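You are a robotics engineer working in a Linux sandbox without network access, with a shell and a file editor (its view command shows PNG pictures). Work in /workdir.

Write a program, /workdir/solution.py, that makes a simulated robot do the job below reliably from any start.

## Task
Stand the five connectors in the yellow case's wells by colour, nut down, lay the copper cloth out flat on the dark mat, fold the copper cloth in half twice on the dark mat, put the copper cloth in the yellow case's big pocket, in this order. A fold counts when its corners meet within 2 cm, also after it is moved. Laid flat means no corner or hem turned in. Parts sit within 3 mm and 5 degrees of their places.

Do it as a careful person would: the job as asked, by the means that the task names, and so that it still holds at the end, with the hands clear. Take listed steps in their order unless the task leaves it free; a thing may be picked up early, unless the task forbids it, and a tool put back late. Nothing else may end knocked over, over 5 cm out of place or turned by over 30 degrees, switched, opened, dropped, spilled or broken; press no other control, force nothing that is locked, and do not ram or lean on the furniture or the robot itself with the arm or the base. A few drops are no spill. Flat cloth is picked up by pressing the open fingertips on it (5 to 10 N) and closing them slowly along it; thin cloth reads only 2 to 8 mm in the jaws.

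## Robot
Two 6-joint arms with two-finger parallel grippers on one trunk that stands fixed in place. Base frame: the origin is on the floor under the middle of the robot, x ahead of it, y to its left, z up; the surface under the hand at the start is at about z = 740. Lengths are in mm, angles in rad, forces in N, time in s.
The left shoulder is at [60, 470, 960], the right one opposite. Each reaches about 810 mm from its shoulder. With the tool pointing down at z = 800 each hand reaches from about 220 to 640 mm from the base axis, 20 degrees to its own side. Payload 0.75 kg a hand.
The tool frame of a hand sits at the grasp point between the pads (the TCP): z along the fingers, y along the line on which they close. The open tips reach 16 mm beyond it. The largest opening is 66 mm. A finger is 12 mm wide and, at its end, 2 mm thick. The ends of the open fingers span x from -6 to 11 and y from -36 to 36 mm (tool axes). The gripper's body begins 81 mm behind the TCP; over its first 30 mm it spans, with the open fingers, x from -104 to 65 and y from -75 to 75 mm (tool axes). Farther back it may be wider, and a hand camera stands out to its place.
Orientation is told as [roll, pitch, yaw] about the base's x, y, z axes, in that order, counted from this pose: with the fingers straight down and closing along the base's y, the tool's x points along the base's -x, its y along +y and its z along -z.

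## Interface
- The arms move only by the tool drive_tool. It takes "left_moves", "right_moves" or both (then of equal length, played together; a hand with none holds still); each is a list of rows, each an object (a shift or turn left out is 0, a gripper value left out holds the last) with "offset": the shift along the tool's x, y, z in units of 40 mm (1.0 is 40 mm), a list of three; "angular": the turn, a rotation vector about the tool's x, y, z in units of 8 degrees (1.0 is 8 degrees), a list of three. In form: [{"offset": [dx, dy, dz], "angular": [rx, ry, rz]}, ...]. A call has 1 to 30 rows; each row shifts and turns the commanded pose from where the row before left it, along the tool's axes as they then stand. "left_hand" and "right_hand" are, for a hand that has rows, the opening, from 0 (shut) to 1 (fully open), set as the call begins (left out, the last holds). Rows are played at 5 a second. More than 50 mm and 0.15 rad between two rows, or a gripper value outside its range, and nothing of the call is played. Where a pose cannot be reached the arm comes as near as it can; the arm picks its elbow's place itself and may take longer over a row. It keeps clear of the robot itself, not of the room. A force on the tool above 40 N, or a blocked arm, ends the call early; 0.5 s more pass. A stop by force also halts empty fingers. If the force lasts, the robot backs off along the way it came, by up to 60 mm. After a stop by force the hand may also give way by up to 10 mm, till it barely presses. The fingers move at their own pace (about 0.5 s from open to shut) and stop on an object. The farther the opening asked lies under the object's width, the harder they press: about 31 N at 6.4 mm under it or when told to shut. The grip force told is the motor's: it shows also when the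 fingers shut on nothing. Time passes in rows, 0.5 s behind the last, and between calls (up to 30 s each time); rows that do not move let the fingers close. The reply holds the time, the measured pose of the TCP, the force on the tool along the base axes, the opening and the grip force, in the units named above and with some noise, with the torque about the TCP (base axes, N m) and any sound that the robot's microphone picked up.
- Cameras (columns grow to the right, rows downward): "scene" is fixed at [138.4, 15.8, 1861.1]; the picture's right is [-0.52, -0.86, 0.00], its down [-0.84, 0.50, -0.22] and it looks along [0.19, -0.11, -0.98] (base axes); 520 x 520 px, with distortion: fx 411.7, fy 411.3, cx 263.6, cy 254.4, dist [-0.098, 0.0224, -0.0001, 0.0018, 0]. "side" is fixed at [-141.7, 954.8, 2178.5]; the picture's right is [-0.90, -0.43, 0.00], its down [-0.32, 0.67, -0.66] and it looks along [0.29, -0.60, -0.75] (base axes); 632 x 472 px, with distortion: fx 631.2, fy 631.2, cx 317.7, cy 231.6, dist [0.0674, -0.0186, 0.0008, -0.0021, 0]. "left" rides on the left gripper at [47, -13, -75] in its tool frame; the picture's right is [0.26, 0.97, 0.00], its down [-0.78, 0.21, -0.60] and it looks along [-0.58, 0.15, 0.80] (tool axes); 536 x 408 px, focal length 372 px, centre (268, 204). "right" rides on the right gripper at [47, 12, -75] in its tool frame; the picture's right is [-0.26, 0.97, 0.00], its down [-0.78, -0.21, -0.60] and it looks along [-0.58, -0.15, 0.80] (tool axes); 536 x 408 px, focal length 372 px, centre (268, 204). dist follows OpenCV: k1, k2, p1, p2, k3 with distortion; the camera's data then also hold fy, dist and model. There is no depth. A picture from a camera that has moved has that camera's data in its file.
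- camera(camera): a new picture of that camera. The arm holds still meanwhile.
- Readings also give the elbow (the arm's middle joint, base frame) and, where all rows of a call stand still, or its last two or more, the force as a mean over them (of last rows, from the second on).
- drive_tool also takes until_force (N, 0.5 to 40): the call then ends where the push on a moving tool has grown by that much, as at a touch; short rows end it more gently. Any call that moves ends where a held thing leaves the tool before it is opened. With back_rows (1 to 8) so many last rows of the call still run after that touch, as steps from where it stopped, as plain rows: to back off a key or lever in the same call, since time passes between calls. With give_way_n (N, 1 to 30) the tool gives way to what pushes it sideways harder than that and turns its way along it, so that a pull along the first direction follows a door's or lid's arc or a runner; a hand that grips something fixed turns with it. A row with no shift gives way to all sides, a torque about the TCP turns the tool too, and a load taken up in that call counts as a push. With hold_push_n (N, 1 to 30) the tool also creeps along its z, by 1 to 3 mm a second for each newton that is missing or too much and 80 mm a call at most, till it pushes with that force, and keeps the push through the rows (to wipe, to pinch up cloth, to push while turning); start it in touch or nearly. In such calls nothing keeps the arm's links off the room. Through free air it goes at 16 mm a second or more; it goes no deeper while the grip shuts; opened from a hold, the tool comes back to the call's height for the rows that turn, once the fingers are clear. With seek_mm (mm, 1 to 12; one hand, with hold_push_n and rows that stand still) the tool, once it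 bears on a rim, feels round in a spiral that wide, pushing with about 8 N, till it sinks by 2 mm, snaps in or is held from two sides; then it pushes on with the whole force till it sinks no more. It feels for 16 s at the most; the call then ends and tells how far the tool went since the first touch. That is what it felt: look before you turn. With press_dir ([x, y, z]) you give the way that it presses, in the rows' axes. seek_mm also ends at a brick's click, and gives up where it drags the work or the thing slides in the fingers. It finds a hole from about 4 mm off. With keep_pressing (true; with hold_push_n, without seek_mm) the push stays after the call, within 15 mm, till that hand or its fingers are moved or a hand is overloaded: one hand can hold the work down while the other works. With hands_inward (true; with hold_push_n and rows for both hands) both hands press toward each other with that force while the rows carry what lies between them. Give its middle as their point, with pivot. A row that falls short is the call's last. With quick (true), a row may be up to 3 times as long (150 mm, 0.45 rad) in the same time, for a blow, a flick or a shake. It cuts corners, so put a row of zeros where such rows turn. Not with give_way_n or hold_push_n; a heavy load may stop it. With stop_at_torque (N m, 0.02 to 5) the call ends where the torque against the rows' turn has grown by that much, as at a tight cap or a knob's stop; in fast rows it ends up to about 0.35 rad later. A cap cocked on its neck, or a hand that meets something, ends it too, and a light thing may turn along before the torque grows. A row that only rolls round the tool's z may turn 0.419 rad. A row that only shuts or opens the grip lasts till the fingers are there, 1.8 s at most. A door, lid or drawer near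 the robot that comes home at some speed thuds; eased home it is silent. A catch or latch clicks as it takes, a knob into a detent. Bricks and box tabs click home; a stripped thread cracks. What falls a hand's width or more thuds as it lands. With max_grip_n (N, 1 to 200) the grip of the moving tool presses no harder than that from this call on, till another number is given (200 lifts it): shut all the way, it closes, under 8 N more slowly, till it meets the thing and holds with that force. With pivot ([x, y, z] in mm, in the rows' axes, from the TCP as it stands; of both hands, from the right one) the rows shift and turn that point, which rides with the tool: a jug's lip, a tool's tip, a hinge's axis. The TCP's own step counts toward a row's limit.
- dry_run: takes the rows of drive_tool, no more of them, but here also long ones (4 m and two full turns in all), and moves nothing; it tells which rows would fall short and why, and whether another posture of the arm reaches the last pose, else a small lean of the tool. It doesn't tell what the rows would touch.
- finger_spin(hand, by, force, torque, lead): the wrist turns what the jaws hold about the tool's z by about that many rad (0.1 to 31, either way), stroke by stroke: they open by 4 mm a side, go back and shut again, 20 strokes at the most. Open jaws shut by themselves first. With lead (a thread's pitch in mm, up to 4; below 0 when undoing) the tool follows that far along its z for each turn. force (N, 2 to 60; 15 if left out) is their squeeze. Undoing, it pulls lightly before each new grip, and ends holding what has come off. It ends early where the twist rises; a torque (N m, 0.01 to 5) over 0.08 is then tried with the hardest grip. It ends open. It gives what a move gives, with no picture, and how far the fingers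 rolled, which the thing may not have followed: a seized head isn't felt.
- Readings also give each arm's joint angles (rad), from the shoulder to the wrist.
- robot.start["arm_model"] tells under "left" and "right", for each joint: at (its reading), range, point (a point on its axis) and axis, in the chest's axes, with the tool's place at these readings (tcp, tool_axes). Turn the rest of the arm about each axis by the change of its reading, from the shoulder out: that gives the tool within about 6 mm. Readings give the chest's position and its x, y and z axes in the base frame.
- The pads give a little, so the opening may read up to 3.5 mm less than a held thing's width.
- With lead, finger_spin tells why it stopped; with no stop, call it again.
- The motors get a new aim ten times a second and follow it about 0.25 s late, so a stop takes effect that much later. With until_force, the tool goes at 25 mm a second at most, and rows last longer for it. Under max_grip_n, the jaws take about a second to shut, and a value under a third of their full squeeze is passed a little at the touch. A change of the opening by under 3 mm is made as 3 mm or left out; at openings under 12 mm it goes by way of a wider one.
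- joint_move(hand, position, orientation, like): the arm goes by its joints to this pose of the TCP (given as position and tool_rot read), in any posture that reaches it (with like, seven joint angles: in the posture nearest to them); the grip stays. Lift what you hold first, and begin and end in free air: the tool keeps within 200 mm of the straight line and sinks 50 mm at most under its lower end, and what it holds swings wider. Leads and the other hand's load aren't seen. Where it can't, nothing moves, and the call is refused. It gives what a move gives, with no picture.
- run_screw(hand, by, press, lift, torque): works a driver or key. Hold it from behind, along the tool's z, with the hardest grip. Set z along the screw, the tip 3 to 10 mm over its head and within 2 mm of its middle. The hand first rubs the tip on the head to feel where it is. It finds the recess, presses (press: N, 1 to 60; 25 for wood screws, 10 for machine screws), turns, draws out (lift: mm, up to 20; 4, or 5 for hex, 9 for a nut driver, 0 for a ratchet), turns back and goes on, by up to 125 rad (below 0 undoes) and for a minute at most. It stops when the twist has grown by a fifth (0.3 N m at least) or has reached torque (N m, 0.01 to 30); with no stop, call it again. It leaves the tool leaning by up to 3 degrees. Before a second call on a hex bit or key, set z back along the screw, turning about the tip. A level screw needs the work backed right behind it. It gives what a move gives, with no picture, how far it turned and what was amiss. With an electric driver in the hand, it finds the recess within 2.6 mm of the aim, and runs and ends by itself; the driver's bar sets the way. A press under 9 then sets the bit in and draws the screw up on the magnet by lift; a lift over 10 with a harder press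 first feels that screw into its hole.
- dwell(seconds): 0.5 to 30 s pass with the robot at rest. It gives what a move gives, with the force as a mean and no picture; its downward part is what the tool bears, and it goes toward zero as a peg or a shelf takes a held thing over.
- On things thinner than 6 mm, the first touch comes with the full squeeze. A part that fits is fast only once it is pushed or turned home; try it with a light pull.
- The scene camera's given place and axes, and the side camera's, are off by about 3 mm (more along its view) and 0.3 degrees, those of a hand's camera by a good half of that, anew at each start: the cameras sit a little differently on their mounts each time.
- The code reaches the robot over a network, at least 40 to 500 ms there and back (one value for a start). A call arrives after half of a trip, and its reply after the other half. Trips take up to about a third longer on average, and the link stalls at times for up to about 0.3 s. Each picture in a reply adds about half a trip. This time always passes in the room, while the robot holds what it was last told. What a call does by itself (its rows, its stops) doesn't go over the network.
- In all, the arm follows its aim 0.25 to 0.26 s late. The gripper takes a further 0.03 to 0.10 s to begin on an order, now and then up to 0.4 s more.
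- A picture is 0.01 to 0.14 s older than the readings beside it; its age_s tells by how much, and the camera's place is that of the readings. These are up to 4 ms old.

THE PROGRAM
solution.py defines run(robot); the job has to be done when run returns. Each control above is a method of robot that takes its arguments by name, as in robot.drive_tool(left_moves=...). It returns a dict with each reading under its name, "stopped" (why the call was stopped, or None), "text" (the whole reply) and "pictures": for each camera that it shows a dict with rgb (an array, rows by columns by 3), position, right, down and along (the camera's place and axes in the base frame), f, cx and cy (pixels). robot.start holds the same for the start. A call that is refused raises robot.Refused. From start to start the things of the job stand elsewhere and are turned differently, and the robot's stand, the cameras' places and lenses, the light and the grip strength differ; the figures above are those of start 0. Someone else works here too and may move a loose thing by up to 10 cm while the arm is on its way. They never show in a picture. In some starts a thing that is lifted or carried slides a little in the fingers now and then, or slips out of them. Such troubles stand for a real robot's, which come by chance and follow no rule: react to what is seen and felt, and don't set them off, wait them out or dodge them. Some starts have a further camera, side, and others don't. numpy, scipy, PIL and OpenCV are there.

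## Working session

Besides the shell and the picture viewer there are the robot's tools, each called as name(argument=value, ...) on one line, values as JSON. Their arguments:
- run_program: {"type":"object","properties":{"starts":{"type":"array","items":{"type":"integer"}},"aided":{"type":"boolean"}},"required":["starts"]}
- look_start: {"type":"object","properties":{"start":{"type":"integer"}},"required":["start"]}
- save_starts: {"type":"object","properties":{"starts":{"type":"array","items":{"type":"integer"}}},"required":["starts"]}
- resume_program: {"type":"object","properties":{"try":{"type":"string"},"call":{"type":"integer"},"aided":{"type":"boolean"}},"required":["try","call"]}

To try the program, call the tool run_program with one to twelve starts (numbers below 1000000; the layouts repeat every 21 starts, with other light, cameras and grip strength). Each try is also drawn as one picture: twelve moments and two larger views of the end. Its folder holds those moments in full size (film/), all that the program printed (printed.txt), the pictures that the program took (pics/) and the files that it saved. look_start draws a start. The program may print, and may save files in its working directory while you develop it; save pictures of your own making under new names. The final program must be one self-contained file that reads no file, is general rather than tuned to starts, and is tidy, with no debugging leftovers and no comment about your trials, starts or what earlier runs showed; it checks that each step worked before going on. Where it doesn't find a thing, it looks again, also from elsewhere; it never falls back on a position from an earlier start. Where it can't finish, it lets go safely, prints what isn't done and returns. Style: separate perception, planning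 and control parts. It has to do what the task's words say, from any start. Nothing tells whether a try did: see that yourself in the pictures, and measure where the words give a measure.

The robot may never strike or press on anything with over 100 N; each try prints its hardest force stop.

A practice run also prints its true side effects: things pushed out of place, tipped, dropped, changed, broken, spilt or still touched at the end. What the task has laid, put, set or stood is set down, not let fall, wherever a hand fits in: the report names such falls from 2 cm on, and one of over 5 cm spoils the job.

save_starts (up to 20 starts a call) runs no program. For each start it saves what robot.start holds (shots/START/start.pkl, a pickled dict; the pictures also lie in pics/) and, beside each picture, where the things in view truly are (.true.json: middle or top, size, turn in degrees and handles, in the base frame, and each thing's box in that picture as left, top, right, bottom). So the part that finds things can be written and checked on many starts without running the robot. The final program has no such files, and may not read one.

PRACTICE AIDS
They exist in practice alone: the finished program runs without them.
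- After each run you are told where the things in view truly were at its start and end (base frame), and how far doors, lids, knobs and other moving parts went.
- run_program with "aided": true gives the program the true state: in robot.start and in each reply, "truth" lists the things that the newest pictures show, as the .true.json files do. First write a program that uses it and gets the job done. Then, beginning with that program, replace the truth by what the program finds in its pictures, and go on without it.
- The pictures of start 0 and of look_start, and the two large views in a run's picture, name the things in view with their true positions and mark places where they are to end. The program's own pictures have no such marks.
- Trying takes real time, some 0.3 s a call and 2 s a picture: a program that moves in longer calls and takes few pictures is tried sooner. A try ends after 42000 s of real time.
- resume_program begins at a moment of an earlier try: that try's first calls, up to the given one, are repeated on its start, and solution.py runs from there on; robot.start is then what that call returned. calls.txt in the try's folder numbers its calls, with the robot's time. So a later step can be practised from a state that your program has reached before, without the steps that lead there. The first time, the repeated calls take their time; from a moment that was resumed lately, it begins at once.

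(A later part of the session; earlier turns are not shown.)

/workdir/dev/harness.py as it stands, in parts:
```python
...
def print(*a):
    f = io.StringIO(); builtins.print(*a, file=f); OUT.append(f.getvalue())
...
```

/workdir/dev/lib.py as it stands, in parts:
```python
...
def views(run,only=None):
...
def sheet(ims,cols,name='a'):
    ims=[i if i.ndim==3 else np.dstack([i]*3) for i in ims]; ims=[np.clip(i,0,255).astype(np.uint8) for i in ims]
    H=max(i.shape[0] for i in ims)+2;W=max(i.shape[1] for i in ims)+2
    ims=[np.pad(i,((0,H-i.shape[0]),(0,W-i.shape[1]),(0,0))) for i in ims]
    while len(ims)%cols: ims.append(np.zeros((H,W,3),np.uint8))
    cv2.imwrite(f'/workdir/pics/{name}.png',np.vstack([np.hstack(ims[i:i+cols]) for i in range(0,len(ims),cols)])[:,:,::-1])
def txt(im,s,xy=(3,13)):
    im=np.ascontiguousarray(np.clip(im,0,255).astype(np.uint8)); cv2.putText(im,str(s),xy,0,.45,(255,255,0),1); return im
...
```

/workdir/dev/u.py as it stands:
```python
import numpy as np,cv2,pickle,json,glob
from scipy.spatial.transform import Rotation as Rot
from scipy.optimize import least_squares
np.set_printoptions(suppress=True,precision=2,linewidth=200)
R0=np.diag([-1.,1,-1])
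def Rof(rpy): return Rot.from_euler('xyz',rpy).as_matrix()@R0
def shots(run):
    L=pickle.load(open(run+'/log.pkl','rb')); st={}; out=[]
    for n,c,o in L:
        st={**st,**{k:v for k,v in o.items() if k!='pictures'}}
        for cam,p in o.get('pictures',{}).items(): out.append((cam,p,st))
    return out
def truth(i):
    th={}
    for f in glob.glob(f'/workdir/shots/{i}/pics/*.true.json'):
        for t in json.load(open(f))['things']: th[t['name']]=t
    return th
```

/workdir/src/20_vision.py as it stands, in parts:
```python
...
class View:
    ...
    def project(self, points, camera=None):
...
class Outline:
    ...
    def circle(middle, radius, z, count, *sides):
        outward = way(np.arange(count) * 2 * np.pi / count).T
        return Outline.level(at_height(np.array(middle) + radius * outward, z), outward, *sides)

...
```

```bash
cd /workdir; cat src/30_connectors.py src/70_seating.py; ls; ls runs 2>/dev/null | tail -50
```

```text
# ======================================================================================
# Perception: the connectors
# ======================================================================================

ANY = none_of()
NUT = [(0, 10), (18, 10)]


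class Connector:
    """A connector's shape, in a frame with its origin under the nut and z along it.

    body and cap are stacks of circles (height, radius): the coloured part and the metal end.
    """

    # How far a fit may turn and shift it, in its own axes. Lying, its x points up.
    STANDING = np.array([1e-4, 1e-4, 1e-4, 10, 10, 1e-2])
    SEATED = np.array([0.01, 0.01, 1e-4, 0.7, 0.7, 10])
    HELD = np.array([0.008, 0.015, 1e-4, 1.0, 1.0, 3])
    LYING = np.array([0.3, 0.06, 1e-4, 1.0, 10, 10])

    def __init__(self, name, body, cap, grip_height, side_height):
        self.name, self.label = name, COLOUR[name]
        self.body, self.cap = np.array(body, float), cap
        self.grip_height, self.side_height = grip_height, side_height
        self.length = max(height for height, _ in body + cap)
        self.radius = self.body[:, 1].max()

    @staticmethod
    def upright(where):
        return where[2, 2] > 0.9

    def middle(self, where):
        return moved(where, self.side_height * UP)

    @staticmethod
    def silhouette(view, where, circles, count):
        """Points round a stack as the camera sees it, their ways outward and along, and its hull."""
        ring = way(np.arange(40) * np.pi / 20).T
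        points = np.vstack([at_height(ring * radius, height) for height, radius in circles])
        pixels = view.project(moved(where, points)).astype(np.float32)
        hull = cv2.convexHull(pixels, returnPoints=False)[:, 0]
        closed = np.r_[hull, hull[0]]
        steps = np.diff(pixels[closed], axis=0)
        run = np.r_[0, np.cumsum(norm(steps))]
        stations = (np.arange(count) + 0.5) / count * run[-1]
        rim = np.stack([np.interp(stations, run, points[closed, k]) for k in range(3)], 1)
        normals = -left_of(unit(steps[np.searchsorted(run, stations) - 1]))
        to_own = view.frame[:3, :2].T @ where[:3, :3]
        return rim, normals @ to_own, left_of(normals) @ to_own, pixels[hull]

    def outline(self, view, where):
        """The edges that show in this view, in the connector's own frame."""
        if self.label == WHITE:
            stacks = [(self.body, 60, any_of(WHITE, SLATE), ANY)]
        else:
            stacks = [(self.body, 60, any_of(self.label), none_of(self.label))]
        stacks += [(self.cap, 40, none_of(self.label), ANY)] if self.cap else []
        stacks += [] if self.upright(where) else [(NUT, 40, none_of(self.label), none_of(self.label))]
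        stacks.sort(key=lambda stack: norm(moved(where, np.mean(stack[0], 0)[0] * UP) - view.eye))
        parts, nearer = [], []
        for circles, count, inside, outside in stacks:
            *edges, hull = self.silhouette(view, where, circles, count)
            pixels = view.project(moved(where, edges[0]))
            free = [all(cv2.pointPolygonTest(other, tuple(p), True) < -2 for other in nearer) for p in pixels]
            parts.append(Outline(*edges, inside, outside)[np.array(free)])
            nearer.append(hull)
        return sum(parts[1:], parts[0])

    def fit(self, view, where, spread, reaches=(5, 3)):
        """Fits the connector's frame to the picture. Gives it and the share of edges that agree."""
        pivot = frame(np.eye(3), self.side_height * UP)
        outline = self.outline(view, where)

        def place(x):
            return where @ pivot @ twist(x) @ np.linalg.inv(pivot)

        fit = fit_outline(view, lambda x: (outline.moved(place(x)), view.frame), np.zeros(6),
                          spread, reaches)
        if not fit or not self.filled(view, place(fit[0])):
            return where, 0.0
        where = place(fit[0])
        return where, self.outline(view, where).moved(where).agreeing(view).mean()

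    def filled(self, view, where):
        """Whether the inside of its body's picture shows its colour."""
        rim = self.silhouette(view, where, self.body, 24)[0]
        inner = rim.mean(0) + np.linspace(0.2, 0.85, 5)[:, None, None] * (rim - rim.mean(0))
        pixels = view.project(moved(where, inner))
        own = view.shows(pixels, any_of(self.label)).mean()
        fitting = view.shows(pixels, any_of(self.label, WHITE, SLATE, DARK)).mean()
        return own > (0.15 if self.cap else 0.35) and fitting > 0.75

    def held(self, view, expected):
        """Its frame in the tool's, from the frame in which it was last seen there."""
        before = view.tool @ expected
        slides = np.arange(-12, 6.1, 0.5)[:, None] * UP
        best, best_share = before, 0.0
        for tilt in np.arange(-15, 16, 3) * DEG:
            pivot = frame(np.eye(3), (self.grip_height - 8) * UP)
            where = before @ pivot @ twist(np.r_[0, tilt, 0, 0, 0, 0]) @ np.linalg.inv(pivot)
            shares = self.outline(view, where).moved(where).shares(view, slides, 0.6)
            shares = shares - 0.004 * norm(slides) - 0.5 * abs(tilt)
            if shares.max() > best_share:
                best, best_share = frame(np.eye(3), slides[shares.argmax()]) @ where, shares.max()
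        where, share = self.fit(view, best, self.HELD)
        return np.linalg.inv(view.tool) @ where, share

    def patches(self, view):
        """Pixels in the middle of patches of this colour and about this width."""
        closing = np.ones((7, 7) if self.label == WHITE else (3, 3))
        mask = cv2.morphologyEx((view.labels == self.label).astype(np.uint8), cv2.MORPH_CLOSE, closing)
        depth = cv2.distanceTransform(np.pad(mask, 1), cv2.DIST_L2, 5)[1:-1, 1:-1]
        rows, columns = np.nonzero((depth == ndimage.maximum_filter(depth, 15)) & (depth > 1.3))
        pixels = np.c_[columns, rows]
        places = view.on_plane(pixels, CASE_RIM_Z)
        widths = depth[rows, columns] * ((places - view.eye) @ view.frame[:3, 2]) / view.focal[0]
        least = 0.55 if self.label == WHITE else 0.12
        fitting = (widths > least * self.radius) & (widths < 1.8 * self.radius) & BENCH.holds(places)
        kept = []
        for k in sorted(np.flatnonzero(fitting), key=lambda k: -widths[k]):
            if all(norm(places[k] - places[other]) > 15 for other in kept):
                kept.append(k)
        return pixels[kept[:6]]

    def guesses(self, view, pixel, mat, case):
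        """Frames in which it could stand or lie behind that pixel, each with its search's reach."""
        height = self.body[:, 0].mean() if self.label == GREEN else self.side_height
        for level in (TABLE_Z, RING_Z):
            for above in (height, self.radius):
                xy = view.on_plane(pixel, level + above)[:2]
                floor = support_z(xy, mat, case)
                if abs(floor - level) > 10 or norm(unplaced(case, xy) - (-110, 0)) > 420:
                    continue
                if above == height:
                    yield frame(np.eye(3), at_height(xy, floor)), 21
                    continue
                for angle in np.arange(0, 360, 12) * DEG:
                    axis = at_height(way(angle), 0.0)
                    axes = np.c_[UP, np.cross(axis, UP), axis]
                    yield frame(axes, at_height(xy, floor + above) - self.side_height * axis), 6 if self.cap else 12

    def find(self, view, mat, case):
        """Its frame, standing or lying about, and the share of its edges that show; or None."""
        found = []
        for pixel in self.patches(view):
            tried = {True: [], False: []}
            for where, reach in self.guesses(view, pixel, mat, case):
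                shift, share = self.outline(view, where).moved(where).best_shift(view, reach, 1.5)
                tried[self.upright(where)].append((share, frame(np.eye(3), shift) @ where))
            for upright, guesses in tried.items():
                for share, where in sorted(guesses, key=lambda guess: -guess[0])[:3]:
                    if share > 0.35:
                        found.append(self.fit(view, where, self.STANDING if upright else self.LYING))
        best = max(found, key=lambda fit: fit[1], default=(None, 0))
        return best if best[1] > 0.55 else None

    def in_well(self, view, well):
        """Its frame if it stands on the floor of the well at that place, else None."""
        where, share = self.fit(view, frame(np.eye(3), at_height(well, WELL_FLOOR_Z)), self.SEATED, (6, 4, 3))
        print("   well", self.name, where[:3, 3] - at_height(well, WELL_FLOOR_Z), "%.2f" % share)
        return where if share > 0.5 and abs(where[2, 3] - WELL_FLOOR_Z) < 4 else None


SLEEVE, PLUG_END = [(27.2, 10), (46, 10), (47, 9)], [(47, 8), (56.5, 8)]
CONNECTORS = {c.name: c for c in (
    Connector("white", [(30, 16), (56.6, 16)], [], 50, 44),
    Connector("blue", SLEEVE, PLUG_END, 48, 37),
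    Connector("orange", SLEEVE, PLUG_END, 48, 37),
    Connector("red", SLEEVE, PLUG_END, 48, 37),
    Connector("green", [(18.7, 8.5), (40, 8.4), (76, 6), (79, 5.2), (80, 4)], [], 48, 35))}


class Seating:
    """Stands the connectors in their wells with the right hand."""

    HAND = "right"
    CLEAR_Z = 842.0
    # Places to look from: offset in the case's frame, yaw (degrees).
    LOOKOUTS = [((-215, 50), 0), ((-200, -130), 0), ((-110, -190), -20), ((-170, -30), -60),
                ((-170, -30), 60), ((-230, 110), 50), ((-210, -220), -40), ((-20, -170), 20),
                ((-90, 20), 0), ((-150, 170), 20)]

    def __init__(self, job):
        self.job, self.rig, self.arm = job, job.rig, job.rig.arms[self.HAND]
        self.standing = {}
        self.seated = set()

    def well(self, connector):
        return placed(self.job.case, WELLS[connector.name])

    def posts(self, but):
        """What stands in the fingers' way, as rows of [x, y, top, radius]."""
        wall = placed(self.job.case, CASE_OUTLINE.points[CASE_OUTLINE.rim])
        posts = [[*point, 0.0] for point in wall]
        for name, other in CONNECTORS.items():
            if other is not but and name in self.seated:
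                posts.append([*self.well(other), WELL_FLOOR_Z + other.length, other.radius])
            elif other is not but and name in self.standing:
                posts.append([*self.standing[name][0], TABLE_Z + other.length, other.radius])
        return np.array(posts)

    def go_over(self, goal, **options):
        """Goes to a pose above everything on the table, rising first."""
        now = self.rig.pose(self.HAND)
        if self.rig.glide({self.HAND: [raised(now, max(0, min(goal[2], 900) - now[2])), goal]}, rest=1, **options):
            raise Setback("the hand was stopped on its way")

    def seat_seen(self, view, connector):
        """Whether the picture shows the connector standing on the floor of its well."""
        aim = frame(np.eye(3), at_height(self.well(connector), WELL_FLOOR_Z))
        where, share = connector.fit(view, aim, connector.SEATED, (6, 4, 3))
        print("   seat", connector.name, where[:3, 3] - aim[:3, 3], where[:2, 2] / DEG, share, connector.filled(view, where))
        return share > 0.5 and norm(where[:3, 3] - aim[:3, 3]) < 6 and connector.filled(view, where) > 0.8

    def look_round(self):
        """Looks from one place after another till all loose connectors are found."""
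        self.standing = {}
        for offset, yaw in self.LOOKOUTS:
            goal = self.arm.reaching(placed(self.job.case, offset), 980, yaw * DEG)
            if goal is None:
                continue
            self.go_over(goal, pace=45, gaps={self.HAND: FULL_GAP})
            view = self.rig.look(self.HAND)
            for name in set(CONNECTORS) - self.seated:
                found = CONNECTORS[name].find_standing(view, self.job.case)
                if found and found[1] > self.standing.get(name, (None, 0))[1]:
                    self.standing[name] = found
            if len(self.standing) + len(self.seated) == len(CONNECTORS):
                break
        print("standing", self.standing)

    def spot(self, connector):
        """Looks again at a standing connector and gives its place."""
        found = connector.find_standing(self.rig.look(self.HAND), self.job.case)
        if not found:
            raise Setback(f"the {connector.name} connector is not where it was")
        self.standing[connector.name] = found
        return found[0]

    def pick_up(self, connector):
        """Grips the standing connector. Gives its frame in the tool's."""
        rig, hand, gap = self.rig, self.HAND, 2 * connector.radius + 18
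        xy, z = self.standing[connector.name][0], TABLE_Z + connector.grip_height
        for _ in range(4):
            grip = roomy_pose(self.arm, xy, z, gap, self.posts(connector), self.arm.bearing(xy))
            if grip is None:
                raise Setback(f"the {connector.name} connector is out of reach")
            self.go_over(raised(grip, self.CLEAR_Z + TIP + 10 - z), pace=40, gaps={hand: FULL_GAP})
            xy = self.spot(connector)
            if norm(xy - grip[:2]) < 6:
                break
        over_top = connector.length + TIP + 12 - connector.grip_height
        grip[:2] = xy
        rig.glide({hand: [raised(grip, over_top + 10)]}, pace=12, gaps={hand: gap}, heed=0.5)
        rig.descend({hand: grip}, [over_top])
        xy = self.spot(connector)
        if norm(xy - grip[:2]) > 6:
            raise Setback(f"the {connector.name} connector has been moved")
        grip[:2] = xy
        rig.descend({hand: grip}, np.linspace(over_top, 0, 5)[1:])
        print("  grip", connector.name, "yaw %.0f room %.0f" % (grip[3] / DEG, finger_room(grip, gap, self.posts(connector))), (rig.pose(hand) - grip)[:3])
        rig.still([hand], 4, gaps={hand: 0})
        tool = rig.tool(hand)
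        held = frame(np.linalg.inv(tool[:3, :3]) @ turn(grip[3] * UP), moved(np.linalg.inv(tool), at_height(xy, TABLE_Z)))
        held[1, 3] = 0
        del self.standing[connector.name]
        return self.held_frame(connector, rig.look(hand), held)

    def held_frame(self, connector, view, expected):
        """Where the connector now sits in the tool's frame."""
        if self.rig.gap(self.HAND) < connector.radius:
            raise Setback(f"the {connector.name} connector is not in the fingers")
        where, share = connector.fit(view, view.tool @ expected, connector.HELD, (25, 12, 6, 3))
        held = np.linalg.inv(view.tool) @ where
        print("   held", held[:3, 3], held[:2, 2] / DEG, "was", expected[:3, 3], "share %.2f" % share, "gap", self.rig.gap(self.HAND))
        return held if share > 0.35 else expected

    def over_well(self, connector, held, yaw):
        """The hand's pose that has the nut upright at the mouth of the well."""
        mouth = frame(turn(yaw * UP), at_height(self.well(connector), RING_Z))
        return pose_of(mouth @ np.linalg.inv(held), yaw)

    def depth(self, held):
        return RING_Z - (self.rig.tool(self.HAND) @ held)[2, 3]

    def aim_at_well(self, connector, held):
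        """Looks at the well and the connector. Gives its frame in the tool's, or None if the case is gone."""
        view = self.rig.look(self.HAND)
        held = self.held_frame(connector, view, held)
        case = case_near(view, self.job.case)
        if case is None:
            return None
        print("   case", placed(case, WELLS[connector.name]) - self.well(connector), (case[2] - self.job.case[2]) / DEG)
        self.job.case = case
        return held

    def put_in(self, connector, held):
        """Carries the connector to its well and lowers it to the floor."""
        rig, hand, gap = self.rig, self.HAND, 2 * connector.radius + 12
        for attempt in range(6):
            z = WELL_FLOOR_Z + connector.grip_height
            room = roomy_pose(self.arm, self.well(connector), z, gap, self.posts(connector), rig.pose(hand)[3])
            if room is None:
                raise Setback("the wells are out of reach")
            self.go_over(raised(self.over_well(connector, held, room[3]), self.CLEAR_Z - RING_Z), pace=25)
            for heights in ([], [34, 26, 19], [13, 8, 3]):
                rig.descend({hand: self.over_well(connector, held, room[3])}, heights)
                seen = self.aim_at_well(connector, held)
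                if seen is None:
                    break
                held = seen
            if seen is None:
                self.go_over(raised(rig.pose(hand), 60))
                self.job.find_landmarks()
                continue
            mouth = self.over_well(connector, held, room[3])
            print("  mouth", (rig.pose(hand) - mouth)[:3], (rig.pose(hand) - mouth)[3:] / DEG)
            rig.descend({hand: mouth}, [-3])
            print("  in", (rig.pose(hand) - mouth)[:3], rig.force(hand))
            if self.press_home(held):
                rig.still([hand], 3, gaps={hand: gap})
                return
        raise Setback(f"the {connector.name} connector does not go into its well")

    def press_home(self, held):
        """Pushes down lightly till the nut sinks no more. Gives whether it is on the well's floor."""
        depth, stalls = self.depth(held), 0
        for _ in range(8):
            self.rig.still([self.HAND], 5, hold_push_n=5)
            before, depth = depth, self.depth(held)
            print("   push depth %.1f" % depth, self.rig.force(self.HAND))
            stalls = stalls + 1 if depth - before < 1 else 0
            if stalls >= (1 if depth > 19 else 2):
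                break
        return depth > 17

    def seat(self, connector):
        self.put_in(connector, self.pick_up(connector))
        now = self.rig.pose(self.HAND)
        self.rig.glide({self.HAND: [raised(now, 25), raised(now, self.CLEAR_Z + TIP + 10 - now[2])]}, pace=12, rest=1)
        if self.seat_seen(self.rig.look(self.HAND), connector):
            self.seated.add(connector.name)
        else:
            raise Setback(f"the {connector.name} connector does not stand in its well")

    def run(self):
        """Gives the names of the connectors that could not be seated."""
        self.look_round()
        for _ in range(12):
            waiting = [c for name, c in CONNECTORS.items() if name in self.standing]
            if not waiting:
                break
            try:
                self.seat(waiting[0])
            except Setback as setback:
                print("SETBACK", setback)
                self.look_round()
        return sorted(set(CONNECTORS) - self.seated)
dev
mont.py
pics
runs
shots
solution.py
src
start0
sum.py
sum.txt
011_start2
011_start3
011_start5
012_start1
013_start2
014_start1
015_start1
016_start1
017_start0
018_start1
019_start1
020_start1
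021_start1
022_start1
023_start1
024_start0
024_start1
024_start10
024_start11
024_start2
024_start3
024_start4
024_start5
024_start6
024_start7
024_start8
024_start9
025_start10
026_start10
027_start10
028_start10
029_start10
030_start10
031_start10
032_start10
033_start10
034_start10
035_start10
036_start0
036_start1
036_start10
036_start11
036_start2
036_start3
036_start4
036_start5
036_start6
036_start7
036_start8
036_start9
```

```bash
cd /workdir/runs; for s in 1 6 7 10; do echo == $s; grep -v "text: \['stopped" 036_start$s/log.txt | awk '/FOLD_ONCE/{p=1} p' | cut -c1-220; done; ls 036_start10 036_start10/film; cat 036_start10/calls.txt | sed -n 95,135p | cut -c1-200
```

```text
== 1
[87] FOLD_ONCE 
   pinch 38 [('l', [-1, -7, 4], 'yaw -45 lean 22', 0.0), ('r', [-3, 6, 2], 'yaw 43 lean 10', 0.0)]
   pinch 46 [('l', [3, -12, 2], 'yaw -45 lean 22', 1.8), ('r', [3, 11, 1], 'yaw 43 lean 10', 2.4)]
   released {l:Tip([300, 122],135,f0) r:Tip([295, -188],-136,f0)}
[111] SHAPE 0.492/0.48 len 361 h 140 true [[338, 115, 749], [327, 131, 747], [308, -194, 743], [332, -172, 763]]
      frame [[307, -195], [473, -198], [475, 112], [320, 138]] [165, 310, 157, 333] ['Tip([465, 98],55,f18)', 'Tip([326, 129],123,f10)']
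      MEET xy 33 xyz 38
[111] FOLD_AGAIN 
   pinch 48 [('l', [0, -7, -1], 'yaw -23 lean 9', 0.0), ('r', [9, 6, 2], 'yaw 39 lean 22', 1.4)]
   pinch 58 [('l', [12, 14, -2], 'yaw -23 lean 9', 0.0)]
   SETBACK the fingers get no hold on the cloth
 experiment(job)
  File "solution.py", line 1876, in experiment
    F.fold_once(shape); shape=F.shape(); F.fold_again(shape); job.rig.look('right'); shape=F.shape(); F.stow(shape); job.rig.look('right'); F.shape()
  File "solution.py", line 1842, in g
    try: r=f(self,*a,**k)
  File "solution.py", line 1746, in fold_again
    self.take({"left": far_left, "right": near_left}, TWO_LAYERS, as_given=True, leans={"left": -0.18, "right": 0.24})
  File "solution.py", line 1548, in take
    raise Setback("the fingers get no hold on the cloth")
<run_path>.Setback: the fingers get no hold on the cloth

== 6
[87] FOLD_ONCE 
   pinch 38 [('l', [-2, -5, 6], 'yaw -46 lean 22', 0.0), ('r', [1, 7, 2], 'yaw 44 lean 10', 2.1)]
   pinch 46 [('l', [6, -15, 4], 'yaw -46 lean 21', 0.0)]
   pinch 56 [('l', [6, -10, 2], 'yaw -46 lean 21', 0.0)]
   SETBACK the fingers get no hold on the cloth
 last):
  File "solution.py", line 1821, in run
    experiment(job)
  File "solution.py", line 1876, in experiment
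    F.fold_once(shape); shape=F.shape(); F.fold_again(shape); job.rig.look('right'); shape=F.shape(); F.stow(shape); job.rig.look('right'); F.shape()
  File "solution.py", line 1842, in g
    try: r=f(self,*a,**k)
  File "solution.py", line 1738, in fold_once
    self.take({"left": far_left, "right": far_right}, as_given=True)
  File "solution.py", line 1548, in take
    raise Setback("the fingers get no hold on the cloth")
<run_path>.Setback: the fingers get no hold on the cloth

== 7
[134] FOLD_ONCE 
   pinch 38 [('l', [0, -8, 0], 'yaw -43 lean 17', 0.0), ('r', [0, 10, 0], 'yaw 46 lean 5', 1.7)]
   pinch 46 [('l', [-1, -13, 0], 'yaw -43 lean 17', 2.0)]
   released {l:Tip([289, 106],135,f0) r:Tip([282, -214],-135,f0)}
[157] SHAPE 0.515/0.5 len 364 h 140 true [[297, -210, 752], [308, 79, 766], [294, 102, 743], [301, -217, 744]]
      frame [[297, -219], [461, -213], [452, 111], [290, 106]] [164, 325, 162, 325] ['Tip([297, 100],140,f9)', 'Tip([303, -215],-138,f7)']
      MEET xy 27 xyz 35
[157] FOLD_AGAIN 
   pinch 48 [('l', [-2, -8, -2], 'yaw -21 lean 11', 10.4), ('r', [12, 0, 3], 'yaw 47 lean 14', 2.0)]
   released {l:Tip([460, -148],-65,f0) r:Tip([296, -155],-133,f0)}
[174] SHAPE 0.272/0.26 len 231 h 114 true [[299, -141, 743], [302, -166, 743], [359, -20, 762], [329, -172, 743]]
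      frame [[298, -172], [470, -164], [460, 2], [294, 1]] [172, 166, 165, 173] ['Tip([463, -147],-68,f18)', 'Tip([304, -164],-122,f10)', 'Tip([298, -4],127,f7)']
      MEET xy 157 xyz 158
[174] STOW 
   pinch 60 [('r', [6, 9, 0], 'yaw 137 lean 3', 2.0)]
   released {r:Tip([431, -342],134,f0)}
[191] SHAPE 0.267/0.28 len 235 h 133 true [[520, -457, 760], [451, -359, 745], [626, -501, 745], [625, -322, 745]]
      frame [[525, -544], [660, -529], [626, -328], [429, -377]] [136, 204, 203, 193] ['Tip([612, -512],-19,f50)', 'Tip([455, -384],164,f27)', 'Tip([543, -367],91,f21)', 'Tip([620, -402],9,f19)', 'Tip([622, -334],51,f7)'
      MEET xy 225 xyz 225
== 10
[99] FOLD_ONCE 
   pinch 38 [('l', [-2, -8, 4], 'yaw -47 lean 19', 0.2), ('r', [-3, 12, 2], 'yaw 44 lean 5', 2.3)]
   pinch 46 [('l', [5, -14, 3], 'yaw -47 lean 19', 2.1)]
   released {l:Tip([297, 136],133,f0) r:Tip([298, -188],-135,f0)}
[122] SHAPE 0.428/0.42 len 368 h 130 true [[318, 139, 745], [297, -186, 743], [304, -196, 765], [339, 90, 745]]
      frame [[286, -200], [429, -194], [440, 134], [317, 142]] [144, 327, 123, 344] ['Tip([429, 130],19,f11)', 'Tip([301, -98],176,f7)']
      MEET xy 53 xyz 53
[122] FOLD_AGAIN 
   pinch 48 [('l', [5, 3, -3], 'yaw -25 lean 11', 0.0), ('r', [9, 8, 5], 'yaw 40 lean 21', 1.5)]
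  [131] stopped: stopped in row 2 (left hand): the held thing left the tool; the commanded pose is now the measured one
   SETBACK stopped in row 2 (left hand): the held thing left the tool; the commanded pose is now the measured one
 job.rig.look('right'); shape=F.shape(); F.stow(shape); job.rig.look('right'); F.shape()
  File "solution.py", line 1842, in g
    try: r=f(self,*a,**k)
  File "solution.py", line 1746, in fold_again
    self.take({"left": far_left, "right": near_left}, TWO_LAYERS, as_given=True, leans={"left": -0.18, "right": 0.24})
  File "solution.py", line 1547, in take
    self.move([self.lift_off(waiting)], pace=15)
  File "solution.py", line 1504, in move
    raise Setback(stopped)
<run_path>.Setback: stopped in row 2 (left hand): the held thing left the tool; the commanded pose is now the measured one

036_start10:
calls.txt
film
film.png
log.pkl
log.txt
pics
printed.txt
solution.py

036_start10/film:
00_0s.png
01_15s.png
02_43s.png
03_64s.png
04_87s.png
05_103s.png
06_132s.png
07_156s.png
08_183s.png
09_206s.png
10_258s.png
11_275s.png
95 198.5 s drive_tool
96 199.9 s drive_tool
97 201.3 s drive_tool
98 206.2 s drive_tool
99 206.3 s camera
100 211.0 s drive_tool
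101 211.1 s camera
102 211.3 s camera
103 213.0 s drive_tool
104 214.6 s drive_tool
105 215.8 s drive_tool
106 217.4 s drive_tool
107 223.9 s drive_tool
108 224.9 s drive_tool
109 226.1 s drive_tool
110 226.2 s camera
111 227.9 s drive_tool
112 229.4 s drive_tool
113 231.0 s drive_tool
114 232.6 s drive_tool
115 235.4 s drive_tool
116 241.0 s drive_tool
117 243.9 s drive_tool
118 244.9 s drive_tool
119 250.5 s drive_tool
120 252.6 s drive_tool
121 258.3 s drive_tool
122 258.4 s camera
123 263.7 s drive_tool
124 263.8 s camera
125 264.0 s camera
126 265.7 s drive_tool
127 267.1 s drive_tool
128 268.2 s drive_tool
129 269.8 s drive_tool
130 273.0 s drive_tool
131 274.8 s drive_tool
```

```bash
cd /workdir/dev; cat > t24.py <<'E'
from lib import *
# t24.py cols cams run:lo:hi ... hand pictures with true corners
ims=[]; cams=sys.argv[2].split(',')
for a in sys.argv[3:]:
    r,lo,hi=a.split(':')
    for v in views(r,lambda d:d['camera'] in cams and int(lo)<=d['call']<=int(hi)):
        im=np.clip(v.rgb*1.3,0,255).astype(np.uint8).copy()
        t=[t for t in v.info['truth'] or [] if 'cloth' in t['name']]
        for k in (t[0]['own_corners'] if t else []):
            p=v.project(np.array(k,float))
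            if np.abs(p).max()<2000: cv2.circle(im,tuple(np.rint(p).astype(int)),5,(0,255,0),1)
        ims.append(txt(im[:340,50:490],'%s %s %d'%(r,v.camera,v.call)))
sheet(ims,int(sys.argv[1]))
E
python3 t24.py 4 left,right 036_start1:111:114 036_start7:157:160 036_start10:122:125 036_start0:149:152 036_start4:110:113 036_start8:160:163
```

```text
(no output)
```

View /workdir/pics/a.png

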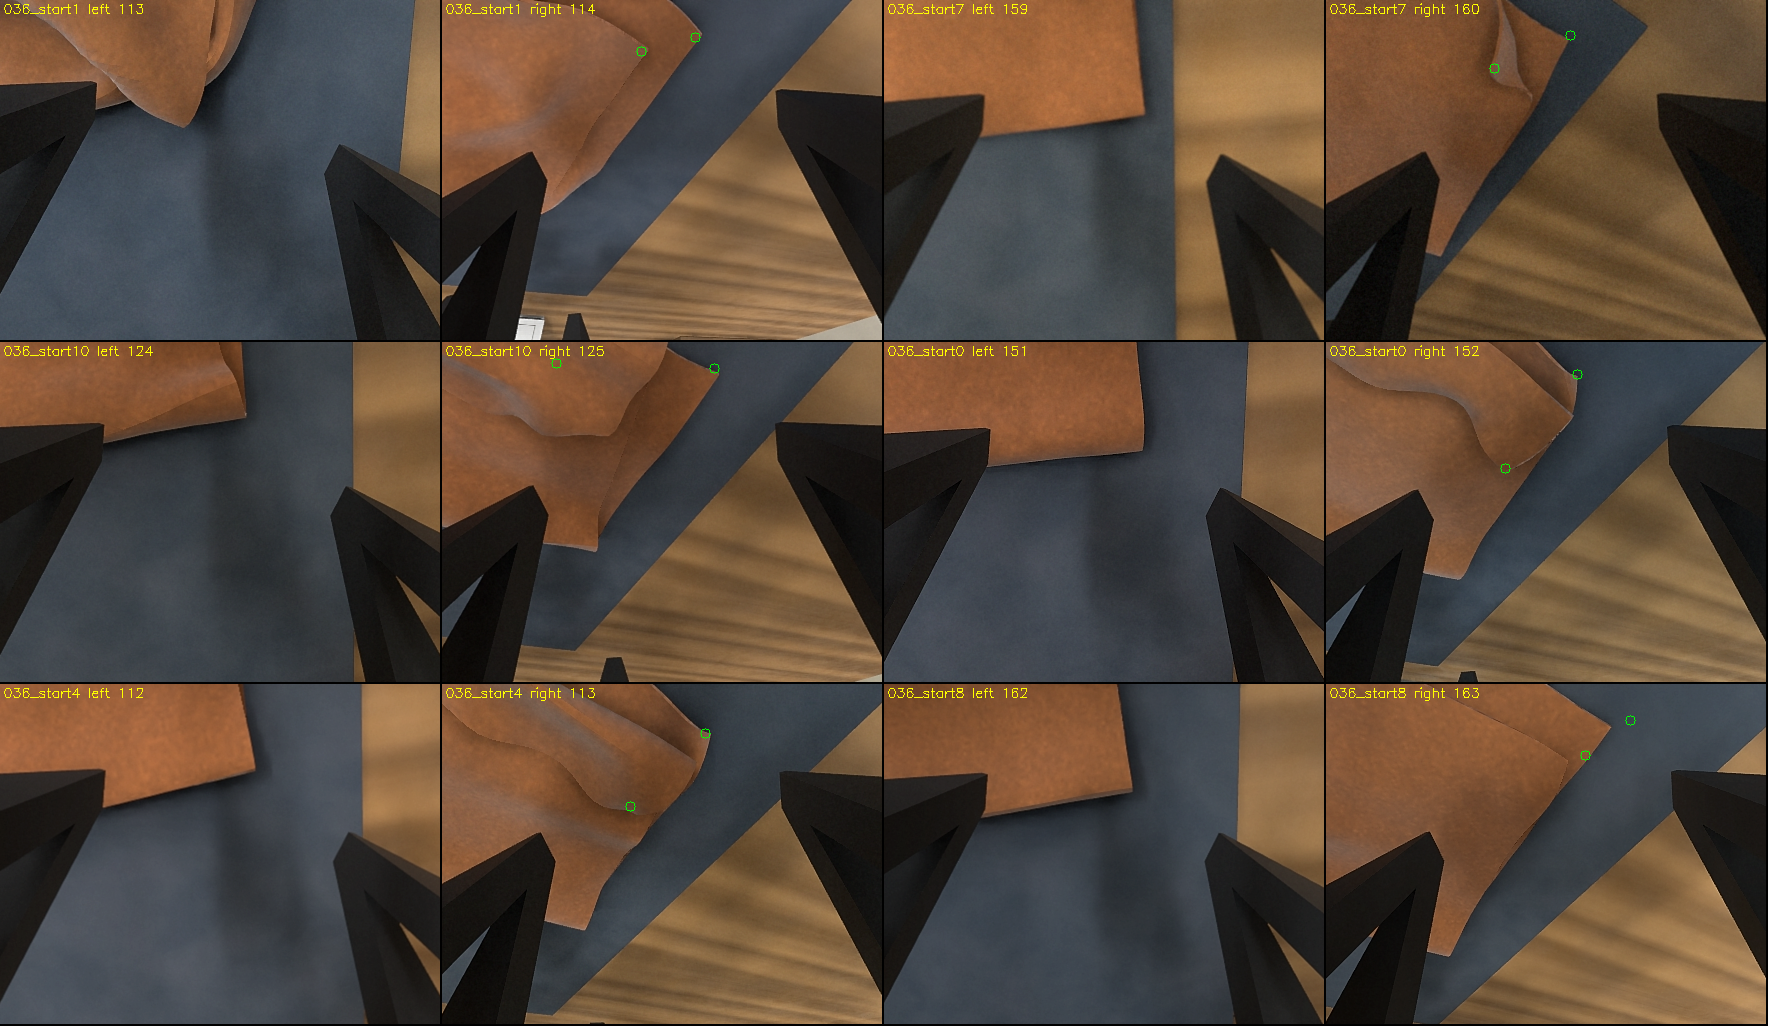

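```bash
cd /workdir/runs; for s in 0 1 2 4 5 6 7 8 9 10 11; do echo == $s $(grep '^mat' 036_start$s/log.txt) $(ls 036_start$s/pics | grep -c side); grep -v "text: \['stopped" 036_start$s/log.txt | grep -B2 -A4 FOLD_ONCE | grep -v FOLD_ONCE| cut -c1-150 | grep -v frame; done; python3 - <<'E'
import pickle
s=pickle.load(open('/workdir/shots/0/start.pkl','rb'))
for h in ('left',): print(s['arm_model'][h]['range'])
E
```

```text
== 0 mat [431.33 -29.66 0.01] case [ 438.53 -374.71 0.01] 2
[126] SHAPE 0.991/0.95 len 461 h 214 true [[295, -190, 745], [302, 119, 743], [620, 136, 743], [607, -181, 743]]
   pinch 38 [('l', [0, -9, 1], 'yaw -45 lean 19', 0.0), ('r', [-3, 8, 1], 'yaw 44 lean 9', 1.7)]
   pinch 46 [('l', [0, -12, 1], 'yaw -45 lean 19', 1.9)]
   released {l:Tip([298, 126],136,f0) r:Tip([296, -183],-135,f0)}
[149] SHAPE 0.480/0.46 len 358 h 135 true [[296, -187, 743], [313, 126, 743], [345, 114, 767], [344, -182, 751]]
== 1 mat [429.26 -29.11 0. ] case [ 434.77 -373.98 0. ] 2
[87] SHAPE 1.018/0.98 len 462 h 221 true [[623, 128, 743], [303, 123, 747], [294, -195, 743], [614, -196, 743]]
   pinch 38 [('l', [-1, -7, 4], 'yaw -45 lean 22', 0.0), ('r', [-3, 6, 2], 'yaw 43 lean 10', 0.0)]
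   pinch 46 [('l', [3, -12, 2], 'yaw -45 lean 22', 1.8), ('r', [3, 11, 1], 'yaw 43 lean 10', 2.4)]
   released {l:Tip([300, 122],135,f0) r:Tip([295, -188],-136,f0)}
[111] SHAPE 0.492/0.48 len 361 h 140 true [[338, 115, 749], [327, 131, 747], [308, -194, 743], [332, -172, 763]]
== 2 mat [432.15 -29.41 0. ] case [ 437.98 -374.48 0. ] 2
[111] SHAPE 0.995/0.97 len 461 h 221 true [[619, 124, 746], [295, 122, 750], [275, -181, 750], [592, -197, 743]]
   pinch 38 [('l', [2, -5, 1], 'yaw -47 lean 21', 0.0), ('r', [-3, 6, 1], 'yaw 41 lean 5', 1.7)]
   pinch 46 [('l', [1, -12, 1], 'yaw -47 lean 21', 0.0)]
   pinch 56 [('l', [1, -13, 0], 'yaw -47 lean 19', 2.3)]
   released {l:Tip([298, 127],133,f0) r:Tip([282, -181],-137,f0)}
== 4 mat [478.56 -29.86 0. ] case [ 484.42 -374.91 0. ] 2
[87] SHAPE 1.017/0.98 len 463 h 219 true [[627, 131, 743], [306, 119, 743], [296, -193, 746], [613, -191, 743]]
   pinch 38 [('l', [1, -5, 4], 'yaw -45 lean 21', 0.0), ('r', [-4, 8, 1], 'yaw 44 lean 10', 1.7)]
   pinch 46 [('l', [1, -13, 2], 'yaw -45 lean 21', 1.3)]
   released {l:Tip([300, 126],135,f0) r:Tip([297, -192],-135,f0)}
[110] SHAPE 0.465/0.45 len 360 h 119 true [[361, 116, 751], [323, 128, 743], [302, -190, 745], [324, -176, 768]]
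== 5 mat [425.34 -30.18 0. ] case [ 430.56 -375.24 0. ] 2
[99] SHAPE 0.980/0.94 len 457 h 215 true [[625, 116, 743], [310, 119, 743], [287, -186, 762], [591, -194, 743]]
   pinch 38 [('l', [-3, -10, 3], 'yaw -48 lean 21', 0.0), ('r', [-5, 12, -1], 'yaw 41 lean 2', 2.0)]
   pinch 46 [('l', [5, -13, 2], 'yaw -48 lean 21', 0.0)]
   pinch 56 [('l', [-2, -15, 1], 'yaw -48 lean 19', 1.8)]
  [124] stopped: stopped in row 6 (left hand): the held thing left the tool; the commanded pose is now the measured one
== 6 mat [429.59 -30.88 -0. ] case [ 434.22 -375.7 -0. ] 2
[87] SHAPE 1.021/0.99 len 463 h 223 true [[628, 132, 743], [302, 124, 748], [297, -190, 745], [617, -189, 743]]
   pinch 38 [('l', [-2, -5, 6], 'yaw -46 lean 22', 0.0), ('r', [1, 7, 2], 'yaw 44 lean 10', 2.1)]
   pinch 46 [('l', [6, -15, 4], 'yaw -46 lean 21', 0.0)]
   pinch 56 [('l', [6, -10, 2], 'yaw -46 lean 21', 0.0)]
   SETBACK the fingers get no hold on the cloth
== 7 mat [480.2 -80.28 -0. ] case [ 483.62 -425.23 -0. ] 2
[134] SHAPE 1.016/0.99 len 457 h 226 true [[607, -209, 746], [602, 112, 746], [285, 96, 744], [282, -211, 748]]
   pinch 38 [('l', [0, -8, 0], 'yaw -43 lean 17', 0.0), ('r', [0, 10, 0], 'yaw 46 lean 5', 1.7)]
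   pinch 46 [('l', [-1, -13, 0], 'yaw -43 lean 17', 2.0)]
   released {l:Tip([289, 106],135,f0) r:Tip([282, -214],-135,f0)}
[157] SHAPE 0.515/0.5 len 364 h 140 true [[297, -210, 752], [308, 79, 766], [294, 102, 743], [301, -217, 744]]
== 8 mat [434.8 -34.54 0. ] case [ 439.48 -379.55 0. ] 2
[129] SHAPE 1.026/0.99 len 462 h 222 true [[296, 131, 745], [611, 119, 752], [620, -201, 743], [295, -189, 743]]
   pinch 38 [('l', [-5, -11, 4], 'yaw -45 lean 22', 2.0), ('r', [-2, 10, 1], 'yaw 44 lean 10', 0.0)]
   pinch 46 [('r', [-2, 10, 1], 'yaw 44 lean 10', 0.0)]
   pinch 56 [('r', [1, 9, 0], 'yaw 44 lean 10', 2.4)]
   released {l:Tip([301, 122],135,f0) r:Tip([303, -195],-136,f0)}
== 9 mat [430.93 -30.6 0. ] case [ 437.12 -375.84 0. ] 2
[129] SHAPE 1.044/1.0 len 460 h 222 true [[601, 163, 743], [611, -152, 752], [295, -180, 743], [283, 138, 743]]
   pinch 38 [('l', [1, -8, 0], 'yaw -42 lean 9', 0.0), ('r', [-3, 7, 1], 'yaw 48 lean 16', 0.0)]
  [138] stopped: stopped in row 2 (left hand): the held thing left the tool; the commanded pose is now the measured one
   SETBACK stopped in row 2 (left hand): the held thing left the tool; the commanded pose is now the measured one
_once(shape); shape=F.shape(); F.fold_again(shape); job.rig.look('right'); shape=F.shape(); F.stow(shape); job.rig.look('right'); F.shape()
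== 10 mat [430.77 -26.9 0. ] case [ 437.06 -371.77 0. ] 2
[99] SHAPE 0.977/0.94 len 456 h 216 true [[294, 128, 754], [301, -185, 743], [610, -190, 743], [614, 114, 743]]
   pinch 38 [('l', [-2, -8, 4], 'yaw -47 lean 19', 0.2), ('r', [-3, 12, 2], 'yaw 44 lean 5', 2.3)]
   pinch 46 [('l', [5, -14, 3], 'yaw -47 lean 19', 2.1)]
   released {l:Tip([297, 136],133,f0) r:Tip([298, -188],-135,f0)}
[122] SHAPE 0.428/0.42 len 368 h 130 true [[318, 139, 745], [297, -186, 743], [304, -196, 765], [339, 90, 745]]
== 11 mat [432.34 -32.79 -0. ] case [ 436.57 -377.68 -0. ] 2
[87] SHAPE 1.015/0.98 len 455 h 226 true [[623, 127, 743], [299, 119, 747], [294, -187, 755], [613, -195, 749]]
   pinch 38 [('l', [-3, -9, 5], 'yaw -45 lean 21', 0.0), ('r', [-6, 10, 1], 'yaw 44 lean 10', 1.7)]
   pinch 46 [('l', [1, -14, 3], 'yaw -45 lean 19', 0.0)]
   pinch 56 [('l', [2, -20, 2], 'yaw -45 lean 19', 1.9)]
   released {l:Tip([306, 122],135,f0) r:Tip([302, -194],-135,f0)}
[[-3.05433, 3.05433], [-1.81514, 1.22173], [0.0, 0.0], [0.03491, 3.10669], [-3.05433, 3.05433], [-1.8326, 2.19911], [-3.05433, 3.05433]]
```

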